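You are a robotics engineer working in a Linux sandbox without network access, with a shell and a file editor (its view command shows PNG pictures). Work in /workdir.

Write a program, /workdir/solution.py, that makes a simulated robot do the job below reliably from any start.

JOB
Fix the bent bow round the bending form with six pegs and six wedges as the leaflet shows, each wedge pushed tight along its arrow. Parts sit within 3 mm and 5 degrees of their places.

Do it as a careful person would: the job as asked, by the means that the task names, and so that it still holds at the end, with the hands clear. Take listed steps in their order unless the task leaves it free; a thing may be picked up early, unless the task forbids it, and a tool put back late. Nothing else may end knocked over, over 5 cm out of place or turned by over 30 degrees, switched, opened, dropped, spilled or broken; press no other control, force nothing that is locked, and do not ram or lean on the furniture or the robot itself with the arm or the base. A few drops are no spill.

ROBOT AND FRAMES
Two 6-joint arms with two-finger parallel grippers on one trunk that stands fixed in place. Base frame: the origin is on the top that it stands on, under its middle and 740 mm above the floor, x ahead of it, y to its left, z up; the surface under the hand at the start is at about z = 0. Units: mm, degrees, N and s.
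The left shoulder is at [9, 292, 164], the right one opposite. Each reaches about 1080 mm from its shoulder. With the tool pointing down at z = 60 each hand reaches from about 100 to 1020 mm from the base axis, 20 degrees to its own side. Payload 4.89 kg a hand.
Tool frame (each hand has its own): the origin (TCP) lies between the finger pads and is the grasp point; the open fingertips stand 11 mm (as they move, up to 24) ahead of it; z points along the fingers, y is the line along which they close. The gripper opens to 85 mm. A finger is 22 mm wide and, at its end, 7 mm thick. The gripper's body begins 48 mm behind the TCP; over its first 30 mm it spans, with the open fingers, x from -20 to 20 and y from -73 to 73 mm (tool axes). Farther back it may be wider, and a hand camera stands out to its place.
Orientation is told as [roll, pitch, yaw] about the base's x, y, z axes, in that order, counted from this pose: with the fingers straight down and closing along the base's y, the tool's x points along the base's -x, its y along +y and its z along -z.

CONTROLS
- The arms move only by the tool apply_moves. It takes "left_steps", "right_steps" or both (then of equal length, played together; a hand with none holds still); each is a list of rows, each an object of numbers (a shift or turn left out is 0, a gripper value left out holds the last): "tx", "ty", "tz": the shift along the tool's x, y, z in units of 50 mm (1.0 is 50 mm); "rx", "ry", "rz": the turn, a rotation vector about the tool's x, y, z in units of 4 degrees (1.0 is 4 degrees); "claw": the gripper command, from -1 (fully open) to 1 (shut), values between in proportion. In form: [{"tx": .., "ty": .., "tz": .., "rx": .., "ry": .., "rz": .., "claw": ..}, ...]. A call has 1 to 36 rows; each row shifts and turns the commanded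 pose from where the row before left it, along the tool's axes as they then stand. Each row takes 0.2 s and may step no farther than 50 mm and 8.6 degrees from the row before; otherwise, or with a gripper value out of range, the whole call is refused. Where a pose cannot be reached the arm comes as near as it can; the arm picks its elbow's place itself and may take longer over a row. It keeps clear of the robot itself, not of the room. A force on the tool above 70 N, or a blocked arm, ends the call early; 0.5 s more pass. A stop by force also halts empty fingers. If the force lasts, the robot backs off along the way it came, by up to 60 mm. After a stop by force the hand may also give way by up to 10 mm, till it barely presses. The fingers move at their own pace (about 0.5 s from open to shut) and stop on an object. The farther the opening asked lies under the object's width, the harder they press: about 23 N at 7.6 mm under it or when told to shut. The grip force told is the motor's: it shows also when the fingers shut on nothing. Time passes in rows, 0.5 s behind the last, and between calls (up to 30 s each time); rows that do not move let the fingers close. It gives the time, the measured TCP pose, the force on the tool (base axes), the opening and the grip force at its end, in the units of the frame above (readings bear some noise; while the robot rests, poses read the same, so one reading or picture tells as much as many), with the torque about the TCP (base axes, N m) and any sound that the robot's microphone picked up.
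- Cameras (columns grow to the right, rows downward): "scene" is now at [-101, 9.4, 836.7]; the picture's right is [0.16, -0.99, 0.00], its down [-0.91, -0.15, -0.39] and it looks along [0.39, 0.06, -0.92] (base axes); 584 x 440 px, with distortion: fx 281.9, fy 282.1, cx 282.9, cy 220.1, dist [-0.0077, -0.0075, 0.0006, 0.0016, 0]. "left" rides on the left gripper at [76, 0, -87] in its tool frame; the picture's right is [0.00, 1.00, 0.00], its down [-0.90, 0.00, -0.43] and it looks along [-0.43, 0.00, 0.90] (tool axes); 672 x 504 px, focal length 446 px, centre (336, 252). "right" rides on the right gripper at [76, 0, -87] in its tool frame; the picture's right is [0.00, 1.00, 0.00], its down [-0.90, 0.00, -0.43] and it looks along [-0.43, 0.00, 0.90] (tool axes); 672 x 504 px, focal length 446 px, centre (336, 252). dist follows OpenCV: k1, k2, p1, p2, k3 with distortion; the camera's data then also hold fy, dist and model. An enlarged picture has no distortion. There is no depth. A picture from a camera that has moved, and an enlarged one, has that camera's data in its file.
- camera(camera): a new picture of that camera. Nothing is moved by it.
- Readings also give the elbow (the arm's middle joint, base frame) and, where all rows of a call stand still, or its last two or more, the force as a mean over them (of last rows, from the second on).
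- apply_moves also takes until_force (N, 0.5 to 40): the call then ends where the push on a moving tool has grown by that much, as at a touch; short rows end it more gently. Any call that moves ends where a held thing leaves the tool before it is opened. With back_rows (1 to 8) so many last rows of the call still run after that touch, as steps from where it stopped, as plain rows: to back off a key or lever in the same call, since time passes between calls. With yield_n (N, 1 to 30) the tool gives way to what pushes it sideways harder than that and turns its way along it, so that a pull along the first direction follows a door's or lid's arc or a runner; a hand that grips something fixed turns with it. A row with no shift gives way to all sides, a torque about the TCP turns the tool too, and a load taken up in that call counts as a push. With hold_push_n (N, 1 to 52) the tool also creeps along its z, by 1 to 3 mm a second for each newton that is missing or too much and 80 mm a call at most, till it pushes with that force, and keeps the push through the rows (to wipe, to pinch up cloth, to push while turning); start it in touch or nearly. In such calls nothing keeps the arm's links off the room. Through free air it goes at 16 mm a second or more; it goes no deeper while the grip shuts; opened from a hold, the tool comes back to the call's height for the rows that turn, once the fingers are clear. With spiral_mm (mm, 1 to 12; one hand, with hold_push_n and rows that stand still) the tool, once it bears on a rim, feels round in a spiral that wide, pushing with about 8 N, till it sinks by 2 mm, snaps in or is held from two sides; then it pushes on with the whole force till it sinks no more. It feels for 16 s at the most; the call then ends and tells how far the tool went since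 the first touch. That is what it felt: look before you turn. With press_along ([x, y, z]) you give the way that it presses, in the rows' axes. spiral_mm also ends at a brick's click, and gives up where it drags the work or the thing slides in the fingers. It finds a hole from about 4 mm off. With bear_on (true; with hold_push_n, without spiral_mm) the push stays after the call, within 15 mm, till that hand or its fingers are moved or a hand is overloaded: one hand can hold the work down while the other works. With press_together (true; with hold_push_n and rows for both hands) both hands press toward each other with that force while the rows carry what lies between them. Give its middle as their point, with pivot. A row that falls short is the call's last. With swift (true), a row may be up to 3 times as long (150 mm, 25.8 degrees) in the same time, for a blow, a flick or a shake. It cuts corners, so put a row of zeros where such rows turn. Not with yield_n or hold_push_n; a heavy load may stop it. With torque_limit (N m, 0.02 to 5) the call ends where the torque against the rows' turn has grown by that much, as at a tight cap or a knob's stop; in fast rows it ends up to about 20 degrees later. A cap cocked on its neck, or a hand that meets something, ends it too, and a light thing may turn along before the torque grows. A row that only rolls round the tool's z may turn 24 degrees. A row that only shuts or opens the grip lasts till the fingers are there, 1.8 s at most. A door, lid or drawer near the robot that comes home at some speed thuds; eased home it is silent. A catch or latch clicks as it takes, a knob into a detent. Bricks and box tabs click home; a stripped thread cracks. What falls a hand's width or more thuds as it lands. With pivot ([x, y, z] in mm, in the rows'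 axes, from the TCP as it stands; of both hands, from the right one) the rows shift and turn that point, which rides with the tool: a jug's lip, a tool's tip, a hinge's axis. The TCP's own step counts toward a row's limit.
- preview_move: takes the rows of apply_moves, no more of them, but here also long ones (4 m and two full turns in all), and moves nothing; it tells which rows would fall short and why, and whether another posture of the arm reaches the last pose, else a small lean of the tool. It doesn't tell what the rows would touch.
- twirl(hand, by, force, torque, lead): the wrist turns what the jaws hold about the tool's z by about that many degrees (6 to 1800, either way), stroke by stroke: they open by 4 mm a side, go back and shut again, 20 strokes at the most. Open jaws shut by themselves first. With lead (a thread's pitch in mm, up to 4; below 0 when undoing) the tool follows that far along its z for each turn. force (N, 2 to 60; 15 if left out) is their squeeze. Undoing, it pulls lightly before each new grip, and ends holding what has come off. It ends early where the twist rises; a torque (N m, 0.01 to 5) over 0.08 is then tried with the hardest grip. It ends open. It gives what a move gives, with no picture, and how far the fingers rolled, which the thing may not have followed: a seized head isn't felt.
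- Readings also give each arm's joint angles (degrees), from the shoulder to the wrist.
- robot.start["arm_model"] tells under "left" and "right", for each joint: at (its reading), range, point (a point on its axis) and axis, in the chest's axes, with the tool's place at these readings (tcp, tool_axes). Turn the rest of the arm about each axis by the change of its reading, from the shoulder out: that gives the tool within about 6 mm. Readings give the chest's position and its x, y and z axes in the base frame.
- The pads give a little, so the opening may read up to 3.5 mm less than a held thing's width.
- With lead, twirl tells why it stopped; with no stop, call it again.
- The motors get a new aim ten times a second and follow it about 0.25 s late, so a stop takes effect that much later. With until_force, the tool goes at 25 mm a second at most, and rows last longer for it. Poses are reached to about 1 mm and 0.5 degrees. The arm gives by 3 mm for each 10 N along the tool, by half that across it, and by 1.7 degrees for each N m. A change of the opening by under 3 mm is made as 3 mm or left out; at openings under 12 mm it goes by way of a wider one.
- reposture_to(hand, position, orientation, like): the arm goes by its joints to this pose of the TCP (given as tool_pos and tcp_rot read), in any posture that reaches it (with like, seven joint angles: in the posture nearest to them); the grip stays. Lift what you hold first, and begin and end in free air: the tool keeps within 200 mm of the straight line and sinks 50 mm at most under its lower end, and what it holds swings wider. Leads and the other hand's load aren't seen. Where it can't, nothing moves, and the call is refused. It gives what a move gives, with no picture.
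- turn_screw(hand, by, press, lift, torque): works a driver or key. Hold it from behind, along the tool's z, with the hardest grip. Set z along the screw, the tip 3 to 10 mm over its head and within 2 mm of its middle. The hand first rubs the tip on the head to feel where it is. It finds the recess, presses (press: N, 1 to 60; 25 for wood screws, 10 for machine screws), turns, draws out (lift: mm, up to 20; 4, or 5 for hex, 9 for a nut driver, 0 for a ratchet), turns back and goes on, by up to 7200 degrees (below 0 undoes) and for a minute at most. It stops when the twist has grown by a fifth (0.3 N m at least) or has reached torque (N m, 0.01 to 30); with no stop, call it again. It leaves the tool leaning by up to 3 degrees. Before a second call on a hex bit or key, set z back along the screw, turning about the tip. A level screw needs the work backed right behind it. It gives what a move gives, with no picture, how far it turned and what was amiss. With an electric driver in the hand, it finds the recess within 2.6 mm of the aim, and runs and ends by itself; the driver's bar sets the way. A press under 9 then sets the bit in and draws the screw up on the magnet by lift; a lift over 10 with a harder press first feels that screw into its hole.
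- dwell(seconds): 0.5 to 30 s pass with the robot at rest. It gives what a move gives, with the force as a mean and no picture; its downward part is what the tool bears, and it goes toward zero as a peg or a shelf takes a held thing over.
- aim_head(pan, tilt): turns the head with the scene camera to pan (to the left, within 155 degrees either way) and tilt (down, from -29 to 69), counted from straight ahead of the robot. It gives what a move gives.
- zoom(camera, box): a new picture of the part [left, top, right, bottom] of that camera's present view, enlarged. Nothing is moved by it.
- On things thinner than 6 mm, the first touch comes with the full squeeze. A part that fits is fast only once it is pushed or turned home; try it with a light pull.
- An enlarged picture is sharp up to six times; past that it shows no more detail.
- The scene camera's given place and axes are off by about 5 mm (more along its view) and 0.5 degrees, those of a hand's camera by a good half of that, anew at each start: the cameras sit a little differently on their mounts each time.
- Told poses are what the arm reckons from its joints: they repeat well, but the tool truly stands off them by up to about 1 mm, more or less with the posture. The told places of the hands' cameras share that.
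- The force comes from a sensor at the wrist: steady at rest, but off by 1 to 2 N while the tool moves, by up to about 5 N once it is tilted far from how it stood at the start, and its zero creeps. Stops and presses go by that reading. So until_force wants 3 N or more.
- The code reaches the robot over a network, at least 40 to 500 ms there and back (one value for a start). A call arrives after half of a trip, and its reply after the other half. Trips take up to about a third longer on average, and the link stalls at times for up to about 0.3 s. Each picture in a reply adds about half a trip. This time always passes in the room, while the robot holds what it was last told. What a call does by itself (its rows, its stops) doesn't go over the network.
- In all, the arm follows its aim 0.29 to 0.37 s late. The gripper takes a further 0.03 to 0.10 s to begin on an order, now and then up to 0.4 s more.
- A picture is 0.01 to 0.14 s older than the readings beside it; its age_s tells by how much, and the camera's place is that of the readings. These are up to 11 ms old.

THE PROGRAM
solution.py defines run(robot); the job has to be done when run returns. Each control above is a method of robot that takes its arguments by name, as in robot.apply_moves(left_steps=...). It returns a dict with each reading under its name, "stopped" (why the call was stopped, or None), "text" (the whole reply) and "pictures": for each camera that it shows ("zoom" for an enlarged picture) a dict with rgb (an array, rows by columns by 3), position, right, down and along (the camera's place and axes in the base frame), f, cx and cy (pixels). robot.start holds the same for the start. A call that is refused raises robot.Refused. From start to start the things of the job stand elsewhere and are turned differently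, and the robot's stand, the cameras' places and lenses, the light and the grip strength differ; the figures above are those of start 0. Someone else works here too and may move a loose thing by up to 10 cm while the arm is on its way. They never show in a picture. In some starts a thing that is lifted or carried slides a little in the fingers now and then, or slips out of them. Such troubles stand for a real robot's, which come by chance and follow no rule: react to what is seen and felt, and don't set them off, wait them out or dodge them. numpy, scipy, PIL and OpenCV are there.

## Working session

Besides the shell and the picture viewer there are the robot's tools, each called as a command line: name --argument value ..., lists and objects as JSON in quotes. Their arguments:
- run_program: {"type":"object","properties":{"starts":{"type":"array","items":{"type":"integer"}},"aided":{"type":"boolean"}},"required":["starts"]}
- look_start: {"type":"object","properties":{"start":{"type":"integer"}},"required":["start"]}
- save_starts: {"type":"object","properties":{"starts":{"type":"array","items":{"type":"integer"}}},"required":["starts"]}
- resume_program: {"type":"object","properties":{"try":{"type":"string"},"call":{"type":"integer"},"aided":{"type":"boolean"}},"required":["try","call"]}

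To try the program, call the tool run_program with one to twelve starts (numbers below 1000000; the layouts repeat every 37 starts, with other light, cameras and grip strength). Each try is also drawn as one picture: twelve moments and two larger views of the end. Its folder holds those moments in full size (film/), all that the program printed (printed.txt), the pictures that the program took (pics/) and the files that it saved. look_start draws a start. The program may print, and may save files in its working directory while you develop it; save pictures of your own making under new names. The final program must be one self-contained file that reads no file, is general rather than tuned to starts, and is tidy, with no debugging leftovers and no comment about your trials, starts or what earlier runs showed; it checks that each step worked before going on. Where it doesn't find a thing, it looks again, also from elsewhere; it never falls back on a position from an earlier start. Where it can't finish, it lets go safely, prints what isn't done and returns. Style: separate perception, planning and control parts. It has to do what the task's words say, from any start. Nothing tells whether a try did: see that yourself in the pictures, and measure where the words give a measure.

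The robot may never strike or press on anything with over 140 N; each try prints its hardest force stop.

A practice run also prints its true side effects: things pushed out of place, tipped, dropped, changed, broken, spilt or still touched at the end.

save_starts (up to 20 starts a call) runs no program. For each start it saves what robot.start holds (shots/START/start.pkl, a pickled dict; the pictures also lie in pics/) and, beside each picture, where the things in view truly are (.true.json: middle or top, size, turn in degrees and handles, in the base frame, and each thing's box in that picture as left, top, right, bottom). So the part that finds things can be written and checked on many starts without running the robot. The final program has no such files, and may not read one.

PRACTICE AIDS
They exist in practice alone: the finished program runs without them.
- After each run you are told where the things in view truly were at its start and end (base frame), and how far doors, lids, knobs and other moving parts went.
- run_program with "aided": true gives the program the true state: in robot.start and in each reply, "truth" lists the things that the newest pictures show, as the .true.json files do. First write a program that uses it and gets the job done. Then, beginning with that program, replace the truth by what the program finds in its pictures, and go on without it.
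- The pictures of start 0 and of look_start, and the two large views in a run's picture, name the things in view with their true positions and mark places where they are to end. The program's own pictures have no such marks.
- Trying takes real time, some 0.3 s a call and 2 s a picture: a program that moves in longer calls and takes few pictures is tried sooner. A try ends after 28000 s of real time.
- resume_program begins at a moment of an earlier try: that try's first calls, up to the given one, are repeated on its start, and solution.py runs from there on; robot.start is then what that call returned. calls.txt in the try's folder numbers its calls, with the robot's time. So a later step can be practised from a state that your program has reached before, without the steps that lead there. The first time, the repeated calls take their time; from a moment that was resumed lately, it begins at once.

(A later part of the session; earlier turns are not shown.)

run_program --starts '[12,22,0,8]' --aided true

```text
start 12: the program ran to its end; ended at 4002 s after 870 calls; force stops 0; side effects: none; picture: runs/018_start12/film.png
truly, at the start (base frame, mm): bent oak bow middle [335.0, 451.0, 10.0], turned 155.0 degrees; walnut peg middle [426.0, -202.0, 40.0], turned -111.0 degrees; walnut peg middle [408.0, -248.0, 40.0], turned -111.0 degrees; cherry wedge middle [255.0, -300.0, 11.0], turned -9.0 degrees; walnut peg middle [390.0, -295.0, 40.0], turned -111.0 degrees; cherry wedge middle [260.0, -419.0, 11.0], turned 2.0 degrees; walnut peg middle [472.0, -220.0, 40.0], turned -111.0 degrees; cherry wedge middle [400.0, -388.0, 11.0], turned 137.0 degrees; walnut peg middle [455.0, -266.0, 40.0], turned -111.0 degrees; walnut peg middle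 [437.0, -313.0, 40.0], turned -111.0 degrees; cherry wedge middle [594.0, -271.0, 11.0], turned 24.0 degrees; peg block middle [431.0, -257.0, 13.0], turned -111.0 degrees; leaflet middle [622.0, 16.0, 133.0], turned -89.0 degrees
truly, at the end (base frame, mm): bent oak bow middle [361.0, 45.0, 40.0], turned -90.0 degrees; walnut peg middle [476.0, -3.0, 39.0], turned -120.0 degrees; cherry wedge middle [191.0, -427.0, 11.0], turned -101.0 degrees; walnut peg middle [394.0, 171.0, 39.0], turned -120.0 degrees; cherry wedge middle [255.0, -300.0, 11.0], turned -9.0 degrees; walnut peg middle [476.0, 94.0, 39.0], turned -124.0 degrees; cherry wedge middle [463.0, 89.0, 41.0], turned 115.0 degrees; walnut peg middle [394.0, -81.0, 39.0], turned -121.0 degrees; cherry wedge middle [400.0, -388.0, 11.0], turned 137.0 degrees; walnut peg middle [294.0, -88.0, 39.0], turned -120.0 degrees; cherry wedge middle [154.0, -301.0, 11.0], turned 154.0 degrees; walnut peg middle [294.0, 178.0, 39.0], turned -120.0 degrees; cherry wedge middle [594.0, -271.0, 11.0], turned 24.0 degrees
done: find the parts
done: lay the bow
done: set the left crown peg
done: set the left leg peg
done: set the left shoulder peg
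done: set the right crown peg
done: set the right leg peg
done: set the right shoulder peg
drive the left crown wedge: the wedge does not come tight in its place
drive the left crown wedge: the wedge does not come tight in its place
drive the left crown wedge: the wedge does not come tight in its place
drive the left crown wedge: the wedge does not come tight in its place
drive the left crown wedge: the wedge does not come tight in its place
drive the left crown wedge: the wedge does not come tight in its place
drive the left crown wedge: the wedge does not come tight in its place
drive the left crown wedge: the wedge does not come tight in its place
NOT DONE: drive the left crown wedge
NOT DONE: drive the left leg wedge
NOT DONE: drive the left shoulder wedge
NOT DONE: check the wedges with the left ones in
NOT DONE: drive the right crown wedge
NOT DONE: drive the right leg wedge
NOT DONE: drive the right shoulder wedge
NOT DONE: check the wedges with the right ones in

start 22: the program ran to its end; ended at 1009 s after 463 calls; force stops 0; side effects: none; picture: runs/018_start22/film.png
truly, at the start (base frame, mm): bent oak bow middle [397.0, 355.0, 10.0], turned 84.0 degrees; walnut peg middle [446.0, -286.0, 40.0], turned -95.0 degrees; cherry wedge middle [638.0, -310.0, 11.0], turned -106.0 degrees; walnut peg middle [442.0, -336.0, 40.0], turned -95.0 degrees; cherry wedge middle [265.0, -286.0, 11.0], turned 105.0 degrees; walnut peg middle [437.0, -385.0, 40.0], turned -95.0 degrees; cherry wedge middle [242.0, -199.0, 11.0], turned -162.0 degrees; walnut peg middle [496.0, -290.0, 40.0], turned -95.0 degrees; cherry wedge middle [492.0, -476.0, 11.0], turned 114.0 degrees; walnut peg middle [492.0, -340.0, 40.0], turned -95.0 degrees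; cherry wedge middle [158.0, -125.0, 11.0], turned -169.0 degrees; walnut peg middle [487.0, -390.0, 40.0], turned -95.0 degrees; leaflet middle [624.0, 0.0, 133.0], turned -90.0 degrees; peg block middle [467.0, -338.0, 13.0], turned -95.0 degrees
truly, at the end (base frame, mm): bent oak bow middle [361.0, -5.0, 40.0], turned -90.0 degrees; walnut peg middle [294.0, 128.0, 39.0], turned -100.0 degrees; cherry wedge middle [464.0, -47.0, 41.0], turned -117.0 degrees; walnut peg middle [476.0, 44.0, 39.0], turned -93.0 degrees; cherry wedge middle [464.0, 38.0, 41.0], turned 117.0 degrees; walnut peg middle [394.0, 121.0, 39.0], turned -91.0 degrees; cherry wedge middle [294.0, -124.0, 41.0], turned 173.0 degrees; walnut peg middle [476.0, -54.0, 39.0], turned -87.0 degrees; cherry wedge middle [391.0, 108.0, 41.0], turned 169.0 degrees; walnut peg middle [294.0, -138.0, 39.0], turned -72.0 degrees; cherry wedge middle [296.0, 115.0, 41.0], turned -173.0 degrees; walnut peg middle [394.0, -131.0, 39.0], turned -87.0 degrees; cherry wedge middle [391.0, -118.0, 41.0], turned -168.0 degrees
done: find the parts
done: lay the bow
done: set the left crown peg
done: set the left leg peg
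done: set the left shoulder peg
done: set the right crown peg
done: set the right leg peg
done: set the right shoulder peg
done: drive the left crown wedge
done: drive the left leg wedge
done: drive the left shoulder wedge
done: check the wedges with the left ones in
done: drive the right crown wedge
done: drive the right leg wedge
done: drive the right shoulder wedge
done: check the wedges with the right ones in

start 0: the program ran to its end; ended at 4235 s after 1068 calls; force stops 0; side effects: none; picture: runs/018_start0/film.png
truly, at the start (base frame, mm): bent oak bow middle [321.0, 430.0, 10.0], turned 107.0 degrees; walnut peg middle [414.0, -212.0, 40.0], turned -72.0 degrees; cherry wedge middle [35.0, -287.0, 11.0], turned -110.0 degrees; walnut peg middle [429.0, -260.0, 40.0], turned -72.0 degrees; cherry wedge middle [294.0, -237.0, 11.0], turned -19.0 degrees; walnut peg middle [444.0, -307.0, 40.0], turned -72.0 degrees; cherry wedge middle [582.0, -257.0, 11.0], turned -153.0 degrees; walnut peg middle [462.0, -197.0, 40.0], turned -72.0 degrees; cherry wedge middle [583.0, -368.0, 11.0], turned 63.0 degrees; walnut peg middle [477.0, -245.0, 40.0], turned -72.0 degrees; cherry wedge middle [164.0, -78.0, 11.0], turned 24.0 degrees; walnut peg middle [492.0, -292.0, 40.0], turned -72.0 degrees; leaflet middle [622.0, 72.0, 133.0], turned -91.0 degrees; peg block middle [453.0, -252.0, 13.0], turned -72.0 degrees
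truly, at the end (base frame, mm): bent oak bow middle [361.0, 45.0, 40.0], turned -90.0 degrees; walnut peg middle [476.0, 94.0, 39.0], turned -61.0 degrees; cherry wedge middle [294.0, -74.0, 41.0], turned 173.0 degrees; walnut peg middle [394.0, 171.0, 39.0], turned -64.0 degrees; cherry wedge middle [464.0, 88.0, 41.0], turned 117.0 degrees; walnut peg middle [476.0, -3.0, 39.0], turned -59.0 degrees; cherry wedge middle [392.0, 158.0, 41.0], turned 168.0 degrees; walnut peg middle [294.0, 178.0, 39.0], turned -65.0 degrees; cherry wedge middle [464.0, 2.0, 41.0], turned -116.0 degrees; walnut peg middle [294.0, -88.0, 39.0], turned -43.0 degrees; cherry wedge middle [296.0, 165.0, 41.0], turned -173.0 degrees; walnut peg middle [394.0, -81.0, 39.0], turned -57.0 degrees; cherry wedge middle [390.0, -68.0, 42.0], turned -168.0 degrees
done: find the parts
done: lay the bow
done: set the left crown peg
done: set the left leg peg
done: set the left shoulder peg
done: set the right crown peg
done: set the right leg peg
done: set the right shoulder peg
done: drive the left crown wedge
done: drive the left leg wedge
done: drive the left shoulder wedge
done: check the wedges with the left ones in
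done: drive the right crown wedge
done: drive the right leg wedge
drive the right shoulder wedge: the wedge does not come tight in its place
drive the right shoulder wedge: the wedge does not come tight in its place
drive the right shoulder wedge: the wedge does not come tight in its place
drive the right shoulder wedge: the wedge does not come tight in its place
drive the right shoulder wedge: the wedge does not come tight in its place
drive the right shoulder wedge: the wedge does not come tight in its place
drive the right shoulder wedge: the wedge does not come tight in its place
drive the right shoulder wedge: the wedge does not come tight in its place
NOT DONE: drive the right shoulder wedge
NOT DONE: check the wedges with the right ones in

start 8: the program ran to its end; ended at 4156 s after 901 calls; force stops 0; side effects: none; picture: runs/018_start8/film.png
truly, at the start (base frame, mm): bent oak bow middle [249.0, 259.0, 10.0], turned 85.0 degrees; walnut peg middle [375.0, -290.0, 40.0], turned -80.0 degrees; cherry wedge middle [286.0, -330.0, 11.0], turned -34.0 degrees; walnut peg middle [383.0, -339.0, 40.0], turned -80.0 degrees; cherry wedge middle [464.0, -490.0, 11.0], turned 145.0 degrees; walnut peg middle [391.0, -388.0, 40.0], turned -80.0 degrees; cherry wedge middle [674.0, -349.0, 11.0], turned -90.0 degrees; walnut peg middle [424.0, -281.0, 40.0], turned -80.0 degrees; cherry wedge middle [157.0, -240.0, 11.0], turned -134.0 degrees; walnut peg middle [432.0, -331.0, 40.0], turned -80.0 degrees; cherry wedge middle [232.0, -525.0, 11.0], turned -81.0 degrees; walnut peg middle [441.0, -380.0, 40.0], turned -80.0 degrees; leaflet middle [644.0, -52.0, 133.0], turned -91.0 degrees; peg block middle [408.0, -335.0, 13.0],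 turned -80.0 degrees
truly, at the end (base frame, mm): bent oak bow middle [362.0, -55.0, 40.0], turned -90.0 degrees; walnut peg middle [476.0, -6.0, 39.0], turned -92.0 degrees; cherry wedge middle [286.0, -330.0, 11.0], turned -34.0 degrees; walnut peg middle [394.0, 71.0, 39.0], turned -91.0 degrees; cherry wedge middle [293.0, 65.0, 41.0], turned -173.0 degrees; walnut peg middle [476.0, -103.0, 39.0], turned -91.0 degrees; cherry wedge middle [674.0, -349.0, 11.0], turned -90.0 degrees; walnut peg middle [293.0, 78.0, 39.0], turned -108.0 degrees; cherry wedge middle [157.0, -240.0, 11.0], turned -134.0 degrees; walnut peg middle [294.0, -188.0, 39.0], turned -91.0 degrees; walnut peg middle [394.0, -181.0, 39.0], turned -90.0 degrees; cherry wedge middle [464.0, -12.0, 41.0], turned 116.0 degrees
done: find the parts
done: lay the bow
done: set the left crown peg
done: set the left leg peg
done: set the left shoulder peg
done: set the right crown peg
done: set the right leg peg
done: set the right shoulder peg
done: drive the left crown wedge
drive the left leg wedge: the wedge does not come tight in its place
drive the left leg wedge: the wedge does not come tight in its place
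drive the left leg wedge: the wedge does not come tight in its place
drive the left leg wedge: the wedge does not come tight in its place
drive the left leg wedge: the wedge does not come tight in its place
drive the left leg wedge: the wedge does not come tight in its place
drive the left leg wedge: the wedge does not come tight in its place
drive the left leg wedge: the wedge does not come tight in its place
NOT DONE: drive the left leg wedge
NOT DONE: drive the left shoulder wedge
NOT DONE: check the wedges with the left ones in
NOT DONE: drive the right crown wedge
NOT DONE: drive the right leg wedge
NOT DONE: drive the right shoulder wedge
NOT DONE: check the wedges with the right ones in
```

```bash
cd /workdir; for s in 12 22 0 8; do echo "== $s"; grep "^  wedge\|##### .*wedge" runs/018_start$s/log.txt | awk '/#####/{print; next} {gsub(/\[\(.*/,""); printf "%s;", $0}' | sed 's/  wedge //g; s/  */ /g' | awk '{ if (length($0)>900) print substr($0,1,600) " ... " substr($0,length($0)-200); else print }' | grep -v "^$" | awk '/does not come/{n++; if(n>2) next} {print}'; done
```

```text
== 12
[ 1.81 1.8 19.59] 0.83 ;[23.54 -2.15 6.36] 0.84 ;[27.08 -1.9 3.84] 0.83 ;[27.26 -1.51 3.17] 0.85 ;[27.99 -0.76 1.73] 0.85 ;[28.85 1.64 -2.64] 0.88 ;[29.11 1.71 -2.71] 0.92 ;[29.13 1.71 -2.71] 0.91 ;[29.05 1.66 -2.67] 0.92 ;[29.11 1.7 -2.69] 0.91 ;[29.13 1.71 -2.69] 0.91 ;[29.11 1.72 -2.71] 0.91 ;[29.05 1.64 -2.69] 0.91 ;[29. 1.64 -2.6 ] 0.89 ;[29.12 1.7 -2.69] 0.91 ;[29.12 1.66 -2.61] 0.91 ;[29.11 1.75 -2.77] 0.92 ;[29.09 1.71 -2.71] 0.9 ;[29.13 1.66 -2.62] 0.9 ;[29.06 1.7 -2.72] 0.9 ;[29.04 1.74 -2.83] 0.92 ;[29.12 1.71 -2.65] 0.91 ;[29.04 1.62 -2.51] 0.89 ;[29.09 1.66 -2.61] 0.9 ;[29.04 1.68 -2.71] 0.91 ;##### drive the left crown wedge: the wedge does not come tight in its place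 | call 299 real 427
[29.03 1.63 -2.54] 0.9 ;[29.11 1.67 -2.6 ] 0.91 ;[29.06 1.67 -2.61] 0.9 ;[29.1 1.68 -2.56] 0.9 ;[29.06 1.72 -2.72] 0.91 ;[29.09 1.63 -2.54] 0.9 ;[28.99 1.63 -2.62] 0.9 ;[29.02 1.66 -2.6 ] 0.9 ;[29.11 1.71 -2.72] 0.91 ;[29.02 1.64 -2.61] 0.9 ;[29.16 1.73 -2.68] 0.91 ;[29.06 1.71 -2.75] 0.91 ;[29.14 1.78 -2.79] 0.91 ;[29.13 1.77 -2.8 ] 0.92 ;[29.13 1.68 -2.6 ] 0.9 ;[28.99 1.66 -2.53] 0.9 ;[29.07 1.65 -2.71] 0.91 ;[29.18 1.74 -2.76] 0.92 ;[29.07 1.65 -2.53] 0.9 ;[29.05 1.65 -2.58] 0.89 ;##### drive the left crown wedge: the wedge does not come tight in its place | call 380 real 580
##### NOT DONE: drive the left crown wedge | call 870 real 1551
##### NOT DONE: drive the left leg wedge | call 870 real 1551
##### NOT DONE: drive the left shoulder wedge | call 870 real 1551
##### NOT DONE: check the wedges with the left ones in | call 870 real 1551
##### NOT DONE: drive the right crown wedge | call 870 real 1551
##### NOT DONE: drive the right leg wedge | call 870 real 1551
##### NOT DONE: drive the right shoulder wedge | call 870 real 1551
##### NOT DONE: check the wedges with the right ones in | call 870 real 1551
== 22
[ 1.43 2.44 18.97] 0.92 ;[23.97 -1.8 5.69] 0.92 ;[26.71 -1.86 4.01] 0.91 ;[27.99 -1.24 2.74] 0.93 ;[28.49 0.27 -0.07] 0.92 ;[28.9 0.61 -0.55] 0.92 ;[28.9 0.74 -1.04] 0.91 ;[28.93 0.79 -1.2 ] 0.92 ;[28.82 0.66 -0.69] 0.92 ;[28.82 0.64 -0.72] 0.91 ;[28.82 0.77 -1.17] 0.91 ;[28.84 0.85 -1.24] 0.91 ;[28.68 0.64 -0.51] 0.91 ;##### done: drive the left crown wedge | call 257 real 353
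[-1.42 2.28 21.88] 0.92 ;[22.97 -0.1 2.6 ] 0.87 ;[27.24 -0.23 0.61] 0.86 ;[27.98 -0.22 0.72] 0.85 ;[28.14 -0.18 0.84] 0.9 ;##### done: drive the left leg wedge | call 285 real 381
[-1.28 3.94 17.37] 0.91 ;[23.13 -1.96 6.35] 0.9 ;[27.17 -2.01 4.07] 0.9 ;[28.22 -0.69 1.61] 0.91 ;[28.35 0.16 0.1 ] 0.92 ;[28.45 0.2 0.13] 0.91 ;##### done: drive the left shoulder wedge | call 316 real 416
[28.27 0.79 -0.72] 0.9 ;[28.12 -0.2 0.82] 0.89 ;[28.42 0.16 0.17] 0.9 ;##### done: check the wedges with the left ones in | call 325 real 424
[ 1.43 1.23 17.33] 0.9 ;[22.1 -1.65 6.58] 0.89 ;[26.64 -1.77 4.15] 0.9 ;[27.69 -0.53 1.5 ] 0.9 ;[28.07 0.56 -0.38] 0.91 ;[28.24 0.87 -0.89] 0.91 ;##### done: drive the right crown wedge | call 358 real 465
[ 0.98 1.59 20.57] 0.85 ;[21.82 0.74 0.59] 0.84 ;[26.19 0.3 -0.26] 0.85 ;[28.79 -0.36 0.89] 0.84 ;[28.8 0.01 0.55] 0.84 ;##### done: drive the right leg wedge | call 399 real 508
[ 1.43 1.97 17.1 ] 0.9 ;[23.61 -1.51 5.24] 0.83 ;[26.2 -1.81 4.1 ] 0.8 ;[27.31 -0.91 2.34] 0.88 ;[27.86 0.29 0.15] 0.91 ;[28.18 0.34 0.03] 0.9 ;##### done: drive the right shoulder wedge | call 442 real 556
[28.22 0.62 -0.52] 0.92 ;[27.09 0.22 0.64] 0.89 ;[28.1 0.03 0.75] 0.91 ;[28.11 0.77 -0.94] 0.9 ;[28.56 -0.22 0.88] 0.86 ;[28.31 0.35 0.07] 0.91 ;##### done: check the wedges with the right ones in | call 460 real 572
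== 0
[ 1.32 1.02 18.21] 0.89 ;[24.61 -1.81 5.26] 0.9 ;[26.33 -1.75 3.96] 0.89 ;[27.41 -1.02 2.52] 0.9 ;[28.06 1.02 -1.31] 0.91 ;[28.45 1.25 -1.75] 0.9 ;##### done: drive the left crown wedge | call 244 real 281
[-1.67 2.24 21.14] 0.91 ;[24.28 -0.12 1.91] 0.86 ;[27.03 -0.21 0.7 ] 0.86 ;[27.57 -0.22 0.64] 0.84 ;[27.77 -0.28 0.72] 0.85 ;[27.79 -0.15 0.96] 0.87 ;##### done: drive the left leg wedge | call 274 real 313
[ 0.74 2.1 17.93] 0.88 ;[24.3 -1.41 4.74] 0.88 ;[26.63 -1.22 3.29] 0.88 ;[27.77 -0.5 1.75] 0.89 ;[28.12 0.67 -0.48] 0.88 ;[28.38 0.98 -0.95] 0.9 ;##### done: drive the left shoulder wedge | call 304 real 344
[28.21 1.11 -1.5 ] 0.89 ;[27.55 -0.01 0.57] 0.85 ;[28.28 1. -1.06] 0.89 ;##### done: check the wedges with the left ones in | call 313 real 351
[ 1.82 0.93 17.32] 0.87 ;[23.43 -1.81 5.85] 0.8 ;[26.97 -2.22 4.49] 0.84 ;[27.43 -1.04 2.44] 0.88 ;[28.25 0.36 -0.16] 0.89 ;[28.64 0.74 -0.94] 0.91 ;##### done: drive the right crown wedge | call 343 real 381
[-0.15 0.43 22.22] 0.83 ;[24.89 0.07 1.34] 0.77 ;[25.96 -0.22 1.09] 0.78 ;[25.18 0.66 -0.35] 0.78 ;[28.48 -0.47 1.28] 0.82 ;[28.64 -0.22 0.92] 0.82 ;##### done: drive the right leg wedge | call 386 real 431
[ 1.22 0.69 18.36] 0.84 ;[19.75 -0.87 4.17] 0.78 ;[28.95 -1.24 2.53] 0.87 ;[29.63 0.31 0.03] 0.91 ;[29.51 0.32 0.06] 0.88 ;[29.53 0.3 0.06] 0.87 ;[29.31 0.36 -0.07] 0.91 ;[29.52 0.23 0.11] 0.89 ;[29.54 0.31 -0.05] 0.89 ;[29.33 0.32 0.05] 0.89 ;[29.54 0.31 0.05] 0.89 ;[29.51 0.28 0.1 ] 0.89 ;[29.54 0.31 0.07] 0.89 ;[29.62 0.31 0.13] 0.9 ;[29.35 0.2 0.16] 0.86 ;[29.57 0.39 0.04] 0.89 ;[29.59 0.41 -0.11] 0.91 ;[29.41 0.26 0.12] 0.88 ;[29.54 0.25 0.1 ] 0.89 ;[29.58 0.31 0.09] 0.89 ;[29.53 0.24 0.11] 0.88 ;[29.65 0.34 0.04] 0.9 ;##### drive the right shoulder wedge: the wedge does not come tight in its place | call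 498 real 612
[29.61 0.26 0.22] 0.89 ;[29.59 0.29 0.13] 0.89 ;[29.38 0.27 0.15] 0.88 ;[29.4 0.26 0.14] 0.88 ;[29.59 0.27 0.04] 0.89 ;[29.54 0.31 0. ] 0.88 ;[29.55 0.28 0.12] 0.88 ;[29.33 0.21 0.08] 0.89 ;[29.37 0.29 0.11] 0.91 ;[29.48 0.27 0.11] 0.89 ;[29.55 0.27 0.17] 0.89 ;[29.54 0.22 0.21] 0.88 ;[29.57 0.32 -0.01] 0.88 ;[29.51 0.3 0.03] 0.91 ;[29.63 0.22 0.17] 0.89 ;[29.47 0.18 0.22] 0.87 ;[29.53 0.36 -0.05] 0.91 ;[29.57 0.28 0.15] 0.89 ;[29.47 0.23 0.16] 0.88 ;[29.57 0.31 0.06] 0.9 ;##### drive the right shoulder wedge: the wedge does not come tight in its place | call 579 real 780
##### NOT DONE: drive the right shoulder wedge | call 1068 real 1671
##### NOT DONE: check the wedges with the right ones in | call 1068 real 1671
== 8
[ 1.63 1.74 18.85] 0.86 ;[22.41 -2.06 6.88] 0.84 ;[27. -1.96 4.07] 0.83 ;[27.78 -0.84 1.82] 0.84 ;[28.32 0.19 -0.07] 0.86 ;[28.6 0.68 -0.84] 0.86 ;##### done: drive the left crown wedge | call 227 real 294
[-0.06 1.31 21.29] 0.87 ;[21.61 0.68 0.08] 0.77 ;[26.35 0.28 -0.84] 0.81 ;[27.1 0.22 -0.7 ] 0.81 ;[27.78 0.25 -0.06] 0.82 ;[29.29 -0.2 0.64] 0.84 ;[29.21 -0.19 0.57] 0.83 ;[29.16 -0.22 0.79] 0.83 ;[29.2 -0.22 0.78] 0.83 ;[29.31 -0.33 0.86] 0.82 ;[29.46 -0.37 1.03] 0.84 ;[29.1 -0.26 0.7 ] 0.84 ;[29.18 -0.26 0.87] 0.83 ;[29.18 -0.1 0.65] 0.83 ;[29.17 -0.1 0.63] 0.86 ;[29.11 -0.19 0.63] 0.83 ;[29.19 -0.32 0.83] 0.83 ;[29.19 -0.22 0.74] 0.84 ;[29.12 -0.23 0.72] 0.83 ;[29.16 -0.2 0.76] 0.85 ;[29.11 -0.1 0.63] 0.85 ;[29.25 -0.29 0.88] 0.85 ;[29.28 -0.25 0.65] 0.83 ;[29.2 -0.22 0.69] 0.84 ;##### drive the left leg wedge: the wedge does not come tight in its place | call 330 real 468
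[29.11 -0.28 0.68] 0.82 ;[29.24 -0.16 0.65] 0.82 ;[29.15 -0.18 0.62] 0.84 ;[29.28 -0.25 0.71] 0.83 ;[29.09 -0.22 0.76] 0.83 ;[29.21 -0.24 0.84] 0.84 ;[29.09 -0.27 0.73] 0.84 ;[29.16 -0.21 0.79] 0.84 ;[29.08 -0.24 0.67] 0.84 ;[29.23 -0.28 0.68] 0.8 ;[29.19 -0.11 0.59] 0.84 ;[29.3 -0.27 0.89] 0.85 ;[29.2 -0.28 0.66] 0.84 ;[29.21 -0.3 0.84] 0.83 ;[29.27 -0.29 0.85] 0.85 ;[29.09 -0.07 0.41] 0.83 ;[29.23 -0.34 0.91] 0.83 ;[29.2 -0.3 0.74] 0.8 ;[29.12 -0.09 0.54] 0.84 ;[29.17 -0.13 0.67] 0.85 ;##### drive the left leg wedge: the wedge does not come tight in its place | call 411 real 618
##### NOT DONE: drive the left leg wedge | call 901 real 1594
##### NOT DONE: drive the left shoulder wedge | call 901 real 1594
##### NOT DONE: check the wedges with the left ones in | call 901 real 1594
##### NOT DONE: drive the right crown wedge | call 901 real 1594
##### NOT DONE: drive the right leg wedge | call 901 real 1594
##### NOT DONE: drive the right shoulder wedge | call 901 real 1594
##### NOT DONE: check the wedges with the right ones in | call 901 real 1594
```

```bash
cd /workdir && wc -l src/*.py && ls runs | tail -20
```

```text
   36 src/00_head.py
  379 src/10_geometry.py
  183 src/20_perception.py
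  117 src/22_board.py
  144 src/24_bench.py
   44 src/26_close.py
  344 src/30_planning.py
  132 src/40_control.py
  541 src/50_job.py
 1920 total
002_start1
004_start0
005_start0
006_start0
007_start0
008_start25
009_start25
010_start25
011_start25
012_start25
013_start0
014_start0
015_start0
016_start25
017_start14
018_start0
018_start12
018_start22
018_start8
```

```bash
cd /workdir && cat src/50_job.py
```

```text
# =============================================================================
# The job
# =============================================================================

ATTEMPTS = 8
HEAD_AIMS = [(0, 65), (15, 60), (-15, 60)]
TIGHT_ADVANCE = 27.9  # the play of bow and peg is used up by here
TIGHT_FORCE = 5.0
SEATED_ADVANCE = (DRAWN_ADVANCE, DRAWN_ADVANCE + 2.7)
SEATED_SWING = 3.5


class Mover:
    """Gets the hands about the bench."""

    def __init__(self, robot):
        self.link = Link(robot)
        self.head = Head(self.link)
        self.hands = [Hand(self.link, name) for name in ("left", "right")]
        self.busy = self.hands[0]
        self.bench = None

    def other(self, hand):
        return self.hands[hand is self.hands[0]]

    def obstacles(self, hand):
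        other = self.other(hand)
        robot = TRUNK + other.arm.as_obstacles(other.pose)
        if other.load:
            robot += other.load.shape.solids(other.pose @ other.load.pose)
        if self.bench is None:
            return robot + [Solid(shift(), oblong((350, -2000), (2000, 2000)), 0, 290)]
        return robot + self.bench.room() + self.bench.things()

    def travel(self, hand, goal, opening=None, onward=()):
        """Go by a clear route. The poses `onward` have to be in reach from there."""
        body = hand_points(max(hand.opening, opening or 0), hand.load)
        routes = clear_routes(hand.arm, hand.pose, goal, body, self.obstacles(hand))
        beyond = [hand.arm.coordinates(pose) for pose in onward]
        for stops in itertools.islice(routes, 4):
            if hand.reaches(track_through(stops + beyond, 30, 12)):
                hand.follow(stops, 30 if hand.load else 45, opening)
                return
        raise NoWay(f"the {hand.name} hand finds no clear way")

    def rest(self, hand):
        if difference(hand.pose, rest_pose(hand.arm))[0] > 10:
            self.travel(hand, rest_pose(hand.arm))

    def make_way_for(self, hand):
        self.rest(self.other(hand))
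        self.busy = hand

    def rise(self, hand, height):
        """Straight up, till the fingertips are at least so high."""
        lack = height - carry(hand.pose, (0, 0, FINGERTIP))[2]
        if lack > 1:
            hand.move(shift(z=lack) @ hand.pose)


class Finder(Mover):
    """Looks for the things on the bench."""

    def get_ready(self):
        """Find the furniture and the parts, and calibrate the three cameras."""
        for hand in self.hands:
            self.rise(hand, 315)
        for hand in self.hands:
            self.rest(hand)
        self.bench = self.find_bench()
        self.survey(BLOCK, BOW, WEDGE)
        for hand in self.hands[::-1]:
            self.calibrate_hand(hand)
        self.rest(self.busy)
        self.bench.set_board(self.busy.board)
        close = self.head.look(place_of(self.bench.board), 190)
        self.head.mount, _ = calibrate([close], self.bench.board, board_known=True)
        self.bench.forget(*self.bench.all_of(WEDGE))
        self.survey(LEAFLET, BLOCK, BOW, WEDGE)

    def find_bench(self):
        """The board, the table and the leaflet; the head turns till it sees them."""
        for aim in [None] + HEAD_AIMS:
            if aim:
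                self.head.aim(*aim)
            whole = self.head.look()
            self.head.colour = table_colour([whole])
            board = find_board(whole, (400, 0), 300, np.arange(-30, 31, 2))
            if board is not None:
                bench = Bench(board, find_table(whole.balance(self.head.colour), board))
                bench.loose = find_parts(whole, bench, LEAFLET)
                if bench.loose:
                    return bench
        raise Trouble("the board with its leaflet was not found")

    def calibrate_hand(self, hand):
        self.make_way_for(hand)
        views = []
        for yaw, height in ((90, 200), (30, 270), (-30, 170), (-90, 230), (-170, 200)):
            yaw *= hand.arm.side
            x, y, _ = place_of(self.bench.board) - circle(yaw) * (0.15 * height + 20)
            with contextlib.suppress(NoWay):
                self.travel(hand, hand_down(x, y, height, yaw), opening=0)
                views.append(hand.look())
        if len(views) < 3:
            raise Trouble(f"the {hand.name} hand cannot get over the board")
        hand.mount, hand.board = calibrate(views, self.bench.board)
        hand.colour = table_colour(views)

    def take_stock(self, view, shape):
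        """Enter the parts of a shape that a view shows, and return them."""
        found = find_parts(view, self.bench, shape)
        for part in found:
            self.bench.note(part)
            if shape is BLOCK:
                self.bench.forget(*filter(in_block, self.bench.loose))
                self.bench.loose += pegs_in(view, part)
        return found

    def survey(self, *shapes):
        """Look the table over with the scene camera."""
        low, high = self.bench.table
        small = [shape for shape in shapes if shape in (PEG, WEDGE)]
        large = [shape for shape in shapes if shape not in small]
        if large:
            whole = self.head.look()
            for shape in large:
                for part in find_parts(whole, self.bench, shape, least_sure=0.45):
                    self.take_stock(self.head.look(part.centre, 260), shape)
        if small:
            for share in lattice((1 / 4, 3 / 4), (1 / 6, 1 / 2, 5 / 6), [0]):
                centre = carry(self.bench.board, np.r_[low + (high - low) * share[:2], 0])
                view = self.head.look(centre, 235)
                for shape in small:
                    self.take_stock(view, shape)

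    def look_over(self, point, heights=(230, 280)):
        """A view of a place from above by the nearer hand, or None."""
        point = point * (1, 1, 0)
        for hand in sorted(self.hands, key=lambda each: np.linalg.norm(point - each.arm.base)
                           - 150 * (each is self.busy)):
            self.make_way_for(hand)
            for pose in overlooks(hand.arm, point, heights, self.obstacles(hand))[:4]:
                with contextlib.suppress(NoWay):
                    self.travel(hand, pose, opening=0)
                    return hand.look()
        return None

    def look_for(self, shape, point):
        """Look from above for a kind of part round a place. Tells whether any is there."""
        view, bench = self.look_over(point), self.bench
        if view is None:
            return False
        bench.forget(*(part for part in bench.all_of(shape) if not in_block(part) and view.shows(
            carry(part.pose, shape.sparse), bench.things(part)).mean() > 0.8))
        if shape is PEG and self.take_stock(view, BLOCK) and any(map(in_block, bench.loose)):
            self.take_stock(view, PEG)
            return True
        return bool(self.take_stock(view, shape))

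    def search(self, shape):
        """Look everywhere: with the scene camera, then from above, spot by spot."""
        for hand in self.hands:
            self.rest(hand)
        self.survey(*[BLOCK] * (shape is PEG), shape)
        spots = self.bench.spots(200).reshape(-1, 3) + (100, 100, 0)
        spots = sorted(spots[self.bench.on_table(spots)],
                       key=lambda spot: np.linalg.norm(spot - place_of(self.bench.board)))
        for spot in [part.centre for part in self.bench.all_of(shape)] + spots:
            if self.look_for(shape, spot):
                return
        raise Trouble(f"no {shape.name} was found")


class Handler(Finder):
    """Picks parts up and puts them down."""

    def __init__(self, robot):
        super().__init__(robot)
        self.failed = []  # moves whose grip is not to be tried again

    def approach(self, shape, goals):
        """Bring a hand over the part that is best to take. Returns the move."""
        if not self.bench.all_of(shape):
            self.search(shape)
        planner = Planner(self.bench, [hand.arm for hand in self.hands], self.failed)
        for move in itertools.islice(planner.moves(shape, goals, self.busy.arm), 40):
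            hand = self.hands[move.arm is self.hands[1].arm]
            self.make_way_for(hand)
            lifted, hover = way_out(move.take)
            try:
                self.travel(hand, hover, move.grip.opening, (lifted, shift(z=-6) @ move.take))
                return move
            except NoWay:
                self.failed.append(move)
        self.failed.clear()
        self.bench.forget(*self.bench.all_of(shape))
        raise Trouble(f"no {shape.name} can be reached")

    def look_again(self, part):
        """Find out what has become of a part that is not where it was."""
        self.bench.forget(part)
        holders = self.bench.all_of(BLOCK) * in_block(part)
        self.look_for(part.shape, (holders + [part])[0].centre)

    def confirm(self, move):
        """Look at a part from over it. Returns the move as corrected, if it still holds."""
        hand, bench, old = self.busy, self.bench, move.part
        view, others = hand.look(), bench.things(but=old)
        part, sure = refit(view, old, others, 4.0, least_seen=0.1)
        if old.shape is not BOW and not in_block(old):
            part, sure = max((part, sure), identify(view, old.shape, place_of(old.spot), others),
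                             key=lambda pair: pair[1])
        if sure < 0.5 or bench.is_fitted(part):
            self.look_again(old)
            return None
        bench.forget(old)
        bench.note(part)
        take = part.pose @ inverse(old.pose) @ move.take
        if part.posture is not old.posture or max(difference(take, move.take)) > 12:
            return None
        gaps = clearance(hand.arm, way_in(hand.arm, take), hand_points(move.grip.opening),
                         bench.room()[1:] + bench.things(but=part))
        return move._replace(part=part, take=take) if gaps.min() > 0 else None

    def pick(self, move):
        """Take a part and lift it. Tells whether the fingers have it."""
        hand = self.busy
        hand.move(way_out(move.take)[0], move.take, pace=5, touch=6)
        if difference(hand.pose, move.take)[0] < 3.5:
            hand.set_opening(0)
        if abs(hand.opening - move.grip.width) > 4.5:
            hand.set_opening(move.grip.opening)
            hand.move(*way_out(hand.pose), pace=12)
            self.failed.append(move)
            self.look_again(move.part)
            return False
        hand.load, hand.taken = Load(move.part.shape, inverse(hand.pose) @ move.part.pose), move
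        self.bench.forget(move.part)
        hand.move(*way_out(hand.pose), pace=12)
        return True

    def check_load(self, hand, view, tool):
        """Measure how the load lies in the hand, which is at `tool` for this view."""
        held, support = refit_load(view, tool, *hand.load, self.bench.things())
        if support > 0.5:
            hand.load = Load(hand.load.shape, held)

    def lower(self, hand, target):
        """Bring the load down on a pose till it bears on what is under it."""
        give = target @ inverse(hand.load.pose)
        hand.move_exactly(shift(z=26) @ give, pace=12)
        hand.move(shift(z=-6) @ give, pace=4, touch=6)

    def park(self, hand, posture, target):
        """Put the load down where it can be taken anew."""
        self.travel(hand, way_out(target @ inverse(hand.load.pose))[1])
        if posture.shape is not BOW:
            self.check_load(hand, hand.look(), hand.pose)
        self.lower(hand, target)
        hand.release(hand.taken.grip.opening)
        self.bench.note(resting(posture, target))
        hand.move(*way_out(hand.pose), pace=12)

    def fetch(self, shape, goals):
        """Get a part into a hand, held so that it can go to its place. Returns the move."""
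        for _ in range(14):
            if shape is BOW:
                for bow in self.bench.all_of(BOW):
                    self.look_for(BOW, bow.centre)
            move = self.confirm(self.approach(shape, goals))
            if move is not None and self.pick(move):
                if not move.parked:
                    return move
                self.park(self.busy, move.parked, move.target)
        raise Trouble(f"no {shape.name} could be taken")

    def let_go(self, hand):
        """Lift a hand clear, and put what it holds back where it came from."""
        self.rise(hand, 100)
        if hand.load:
            self.failed.append(hand.taken)
            try:
                self.park(hand, hand.taken.part.posture, hand.taken.part.pose)
            except NoWay:
                hand.move(shift(z=FINGERTIP - hand.pose[2, 3]) @ hand.pose, pace=5, touch=6)
                hand.release(hand.taken.grip.opening)
                self.rise(hand, 100)

    def recover(self, trouble):
        """Get the hands free and clear, and find what has fallen."""
        for hand in self.hands:
            self.let_go(hand)
        if isinstance(trouble, Lost):
            for point in (trouble.place, place_of(self.bench.board)):
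                self.look_for(trouble.shape, point)


class Job(Handler):
    """The leaflet's steps."""

    def on_board(self, hand, pose):
        """A pose on the bench, as one arm's own reckoning has it."""
        return hand.board @ inverse(self.bench.board) @ pose

    # ---- the bow

    def lay_bow(self):
        move = self.fetch(BOW, bow_goals(self.bench.board))
        hand, helper = self.busy, self.other(self.busy)
        target = self.on_board(hand, move.target)
        self.travel(hand, shift(z=55) @ target @ inverse(hand.load.pose))
        self.travel(helper, helper.board @ hand_down(-75, 0, 240, 0), opening=0)
        if not any(self.lower_bow(hand, helper, target) for _ in range(3)):
            raise Trouble("the bow does not go round the form")
        hand.release(24)
        self.bench.note(resting(BOW_FLAT, move.target))
        self.rise(hand, 90)
        laid = inverse(hand.board) @ target
        for _ in range(3):
            self.push_bow(hand, laid)
            laid, support = read_bow(helper.look(), helper.board, self.bench.fixture)
            if support > 0.6 and max(difference(laid, BOW_SEAT)) < 1.6:
                self.bench.forget(*self.bench.all_of(BOW))
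                self.bench.fitted[BOW] = resting(BOW_FLAT, self.bench.board @ BOW_SEAT)
                return
        raise Lost(BOW, place_of(self.bench.board), "does not sit round the form")

    def lower_bow(self, hand, helper, target):
        """Lower the bow as the other hand watches. Tells whether it lies flat on the board."""
        def measure():
            view = helper.look()
            self.check_load(hand, view,
                            board_in_view(view, helper.board) @ inverse(hand.board) @ hand.pose)

        measure()
        self.lower(hand, target)
        measure()
        if max(difference(hand.pose @ hand.load.pose, target)) < 4:
            return True
        hand.move(shift(z=55) @ hand.pose, pace=12)
        return False

    def push_bow(self, hand, laid):
        """Push the crown home with the shut fingers."""
        yaw = 90 * np.sign(yaw_of(inverse(hand.board) @ hand.pose @ FINGERS_DOWN))

        def pusher(gap, height):
            return hand.board @ hand_down(BOW_OUTER + 7 + gap, 0, height + FINGERTIP, yaw)

        hand.move(pusher(laid[0, 3] + 6, 90), opening=0)
        if hand.move(pusher(laid[0, 3] + 6, 44), pace=5, touch=6):
            raise Lost(BOW, place_of(self.bench.board), "does not lie where it was put")
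        hand.move(pusher(-6, 44), pace=3, touch=15)
        hand.move(pusher(15, 44), pusher(15, 110))

    # ---- the pegs

    def set_peg(self, station):
        move = self.fetch(PEG, peg_goals(self.bench.board, station))
        hand = self.busy
        target = self.on_board(hand, move.target)
        if not any(self.insert_peg(hand, station, target.copy()) for _ in range(4)):
            raise Trouble("the peg does not go into its hole")
        hand.release(26)
        seat = self.bench.board @ station.peg
        proud = self.press_peg(hand, station)
        if proud > 2.5:
            self.bench.note(resting(PEG_UPRIGHT, shift(z=proud) @ seat))
            raise Trouble("the peg does not stand at full depth")
        if proud < -2.5:
            raise Lost(PEG, place_of(seat), "is not in its hole")
        self.bench.fitted[PEG, station] = resting(PEG_UPRIGHT, seat)

    def insert_peg(self, hand, station, target):
        """Tells whether the peg in the hand has gone well into its hole."""
        self.travel(hand, shift(z=75) @ target @ inverse(hand.load.pose))
        view = hand.look()
        self.check_load(hand, view, hand.pose)
        hole = find_hole(view, carry(hand.board, station.hole - (0, 0, 1)), 4)
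        if hole is not None:
            target[:2, 3] = hole[:2]
        give = target @ inverse(hand.load.pose)
        hand.move_exactly(shift(z=HOLE_DEPTH + 4) @ give, pace=12)
        hand.move(give, pace=3, touch=8)
        for options in ({}, {"spiral_mm": 4}):
            if hand.pose[2, 3] > give[2, 3] + 3:
                hand.press(15, 2.0, **options)
        if hand.pose[2, 3] < give[2, 3] + 8:
            return True
        hand.move(shift(z=50) @ hand.pose, pace=8)
        return False

    def press_peg(self, hand, station):
        """Push on a peg's head. Returns how far it is felt to stand above full depth."""
        head = carry(hand.board @ station.peg, (0, 0, PEG.height / 2 + FINGERTIP))
        home = hand_down(*head, yaw_of(hand.pose @ FINGERS_DOWN))
        self.rise(hand, 95)
        hand.move(shift(z=22) @ home, opening=0)
        hand.move(shift(z=-6) @ home, pace=3, touch=10)
        proud = hand.pose[2, 3] - home[2, 3]
        self.rise(hand, 100)
        return proud

    # ---- the wedges

    def drive_wedge(self, station):
        """Bring a wedge to a station if none is there, and see that it ends tight."""
        state = self.wedge_state(station) or self.place_wedge(station)
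        pushes = 0
        for _ in range(20):
            board, state = self.sight_wedge(station, state)
            if state.advance > SEATED_ADVANCE[1]:
                self.link.reading = self.link.robot.dwell(seconds=20)  # squeezed wood gives back
            elif (state.advance > SEATED_ADVANCE[0] + 1.0 * (pushes > 0)
                  and abs(state.swing - station.drawn.swing) < SEATED_SWING):
                self.bench.forget(*self.wedges_at(station))
                self.bench.fitted[WEDGE, station] = resting(
                    WEDGE_UPRIGHT, self.bench.board @ station.wedge_at(*state))
                return
            elif pushes < 4:
                state, pushes = self.push_wedge(self.busy, board, station, state), pushes + 1
            else:
                break
        raise Trouble("the wedge does not come tight in its place")

    def wedges_at(self, station):
        """The loose wedges that lie so that a push takes them home at a station."""
        return [part for part in self.bench.all_of(WEDGE) if part.posture is WEDGE_UPRIGHT
                and can_push(station, station.state_of(inverse(self.bench.board) @ part.pose))]

    def wedge_state(self, station):
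        """The state of the wedge that is known to lie at a station, or None."""
        if (WEDGE, station) in self.bench.fitted:
            self.bench.note(self.bench.fitted.pop((WEDGE, station)))
        return next((station.state_of(inverse(self.bench.board) @ part.pose)
                     for part in self.wedges_at(station)), None)

    def place_wedge(self, station):
        """Put a wedge down with its tip between a peg and the bow. Returns its state."""
        move = self.fetch(WEDGE, wedge_goals(self.bench.board, station))
        hand, state = self.busy, wedge_path(station)[0]
        self.travel(hand, shift(z=60) @ self.on_board(hand, move.target) @ inverse(hand.load.pose))
        view = hand.look()
        board = board_at_arrow(view, hand.board, station, self.bench.things())
        self.check_load(hand, view, hand.pose)
        self.lower(hand, board @ station.wedge_at(*state))
        hand.release(23)
        self.bench.note(resting(WEDGE_UPRIGHT, move.target))
        self.rise(hand, 83)
        return state

    def sight_wedge(self, station, state):
        """Look at a station's wedge from over it. Returns the board's pose and its state."""
        for hand in (self.busy, self.other(self.busy)):
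            self.make_way_for(hand)
            behind = hand.board @ behind_wedge(station, on_path(station, state.advance))
            with contextlib.suppress(NoWay):
                self.travel(hand, shift(z=48) @ behind @ shift(x=-10), opening=0, onward=[behind])
                return self.measure_wedge(hand, station, state)
        raise NoWay("no hand gets behind the wedge")

    def measure_wedge(self, hand, station, expected):
        self.bench.forget(*self.wedges_at(station))
        view, others = hand.look(), self.bench.things()
        board = board_at_arrow(view, hand.board, station, others)
        state, support = read_wedge(view, board, station, expected, others)
        pose = self.bench.board @ station.wedge_at(*state)
        if support < 0.6 or not can_push(station, state):
            raise Lost(WEDGE, place_of(pose), "is not at its peg")
        self.bench.note(resting(WEDGE_UPRIGHT, pose))
        return board, state

    def push_wedge(self, hand, board, station, state):
        """Push a wedge along its arrow till it is tight. Returns its state."""
        start, *track = [board @ pose for pose in pushing_track(station, state)]
        hand.move(shift(z=33) @ start)
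        if hand.move(start, pace=5, touch=6):
            raise Lost(WEDGE, place_of(start), "leaves no room for the fingers")
        unloaded = hand.force
        hand.move(*track, pace=3, touch=12)
        way, across = (board @ station.frame)[:3, :2].T
        state = on_path(station, max(state.advance, wedge_path(station)[-1].advance))
        for _ in range(10):
            _, state = self.measure_wedge(hand, station, state)
            lack, askew = TIGHT_ADVANCE - state.advance, state.swing - station.drawn.swing
            if (lack < 0.25 and abs(askew) < 2.5) or (unloaded - hand.force) @ way > TIGHT_FORCE:
                break
            forward = max(lack - 1, np.clip(lack, 0.2, 1))
            inward = np.clip(np.radians(askew) * WEDGE_LENGTH / 2, -1.2, 1.2)
            hand.move(shift(*(way * forward + across * station.side * inward)) @ hand.pose, pace=1.5)
            state = state._replace(advance=state.advance + forward)
        hand.move(hand.pose @ shift(x=-4), shift(z=48) @ hand.pose @ shift(x=-4), pace=12)
        return state

    def check_wedges(self, stations):
        """Look the wedges over again: driving one can shift the others."""
        for station in stations:
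            self.drive_wedge(station)

    # ---- all of it

    def steps(self):
        steps = [("find the parts", self.get_ready), ("lay the bow", self.lay_bow)]
        steps += [(f"set the {each.name} peg", self.set_peg, each) for each in STATIONS]
        for side, done in (("left", STATIONS[:3]), ("right", STATIONS)):
            steps += [(f"drive the {each.name} wedge", self.drive_wedge, each) for each in done[-3:]]
            steps += [(f"check the wedges with the {side} ones in", self.check_wedges, done)]
        return steps

    def attempt(self, name, step, *arguments):
        """Try a step till it has worked. Tells whether it has."""
        trouble = None
        for _ in range(ATTEMPTS):
            try:
                if trouble:
                    self.recover(trouble)
                step(*arguments)
            except (Trouble, self.link.robot.Refused) as new:
                print(f"{name}: {new}")
                trouble = new
            else:
                print(f"done: {name}")
                self.failed.clear()
                return True
        return False

    def withdraw(self):
        for action, hand in itertools.product((self.let_go, self.rest), self.hands):
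            with contextlib.suppress(Trouble, self.link.robot.Refused):
                action(hand)


def run(robot):
    job = Job(robot)
    steps = job.steps()
    while steps and job.attempt(*steps[0]):
        steps.pop(0)
    job.withdraw()
    for name, *_ in steps:
        print(f"NOT DONE: {name}")
```

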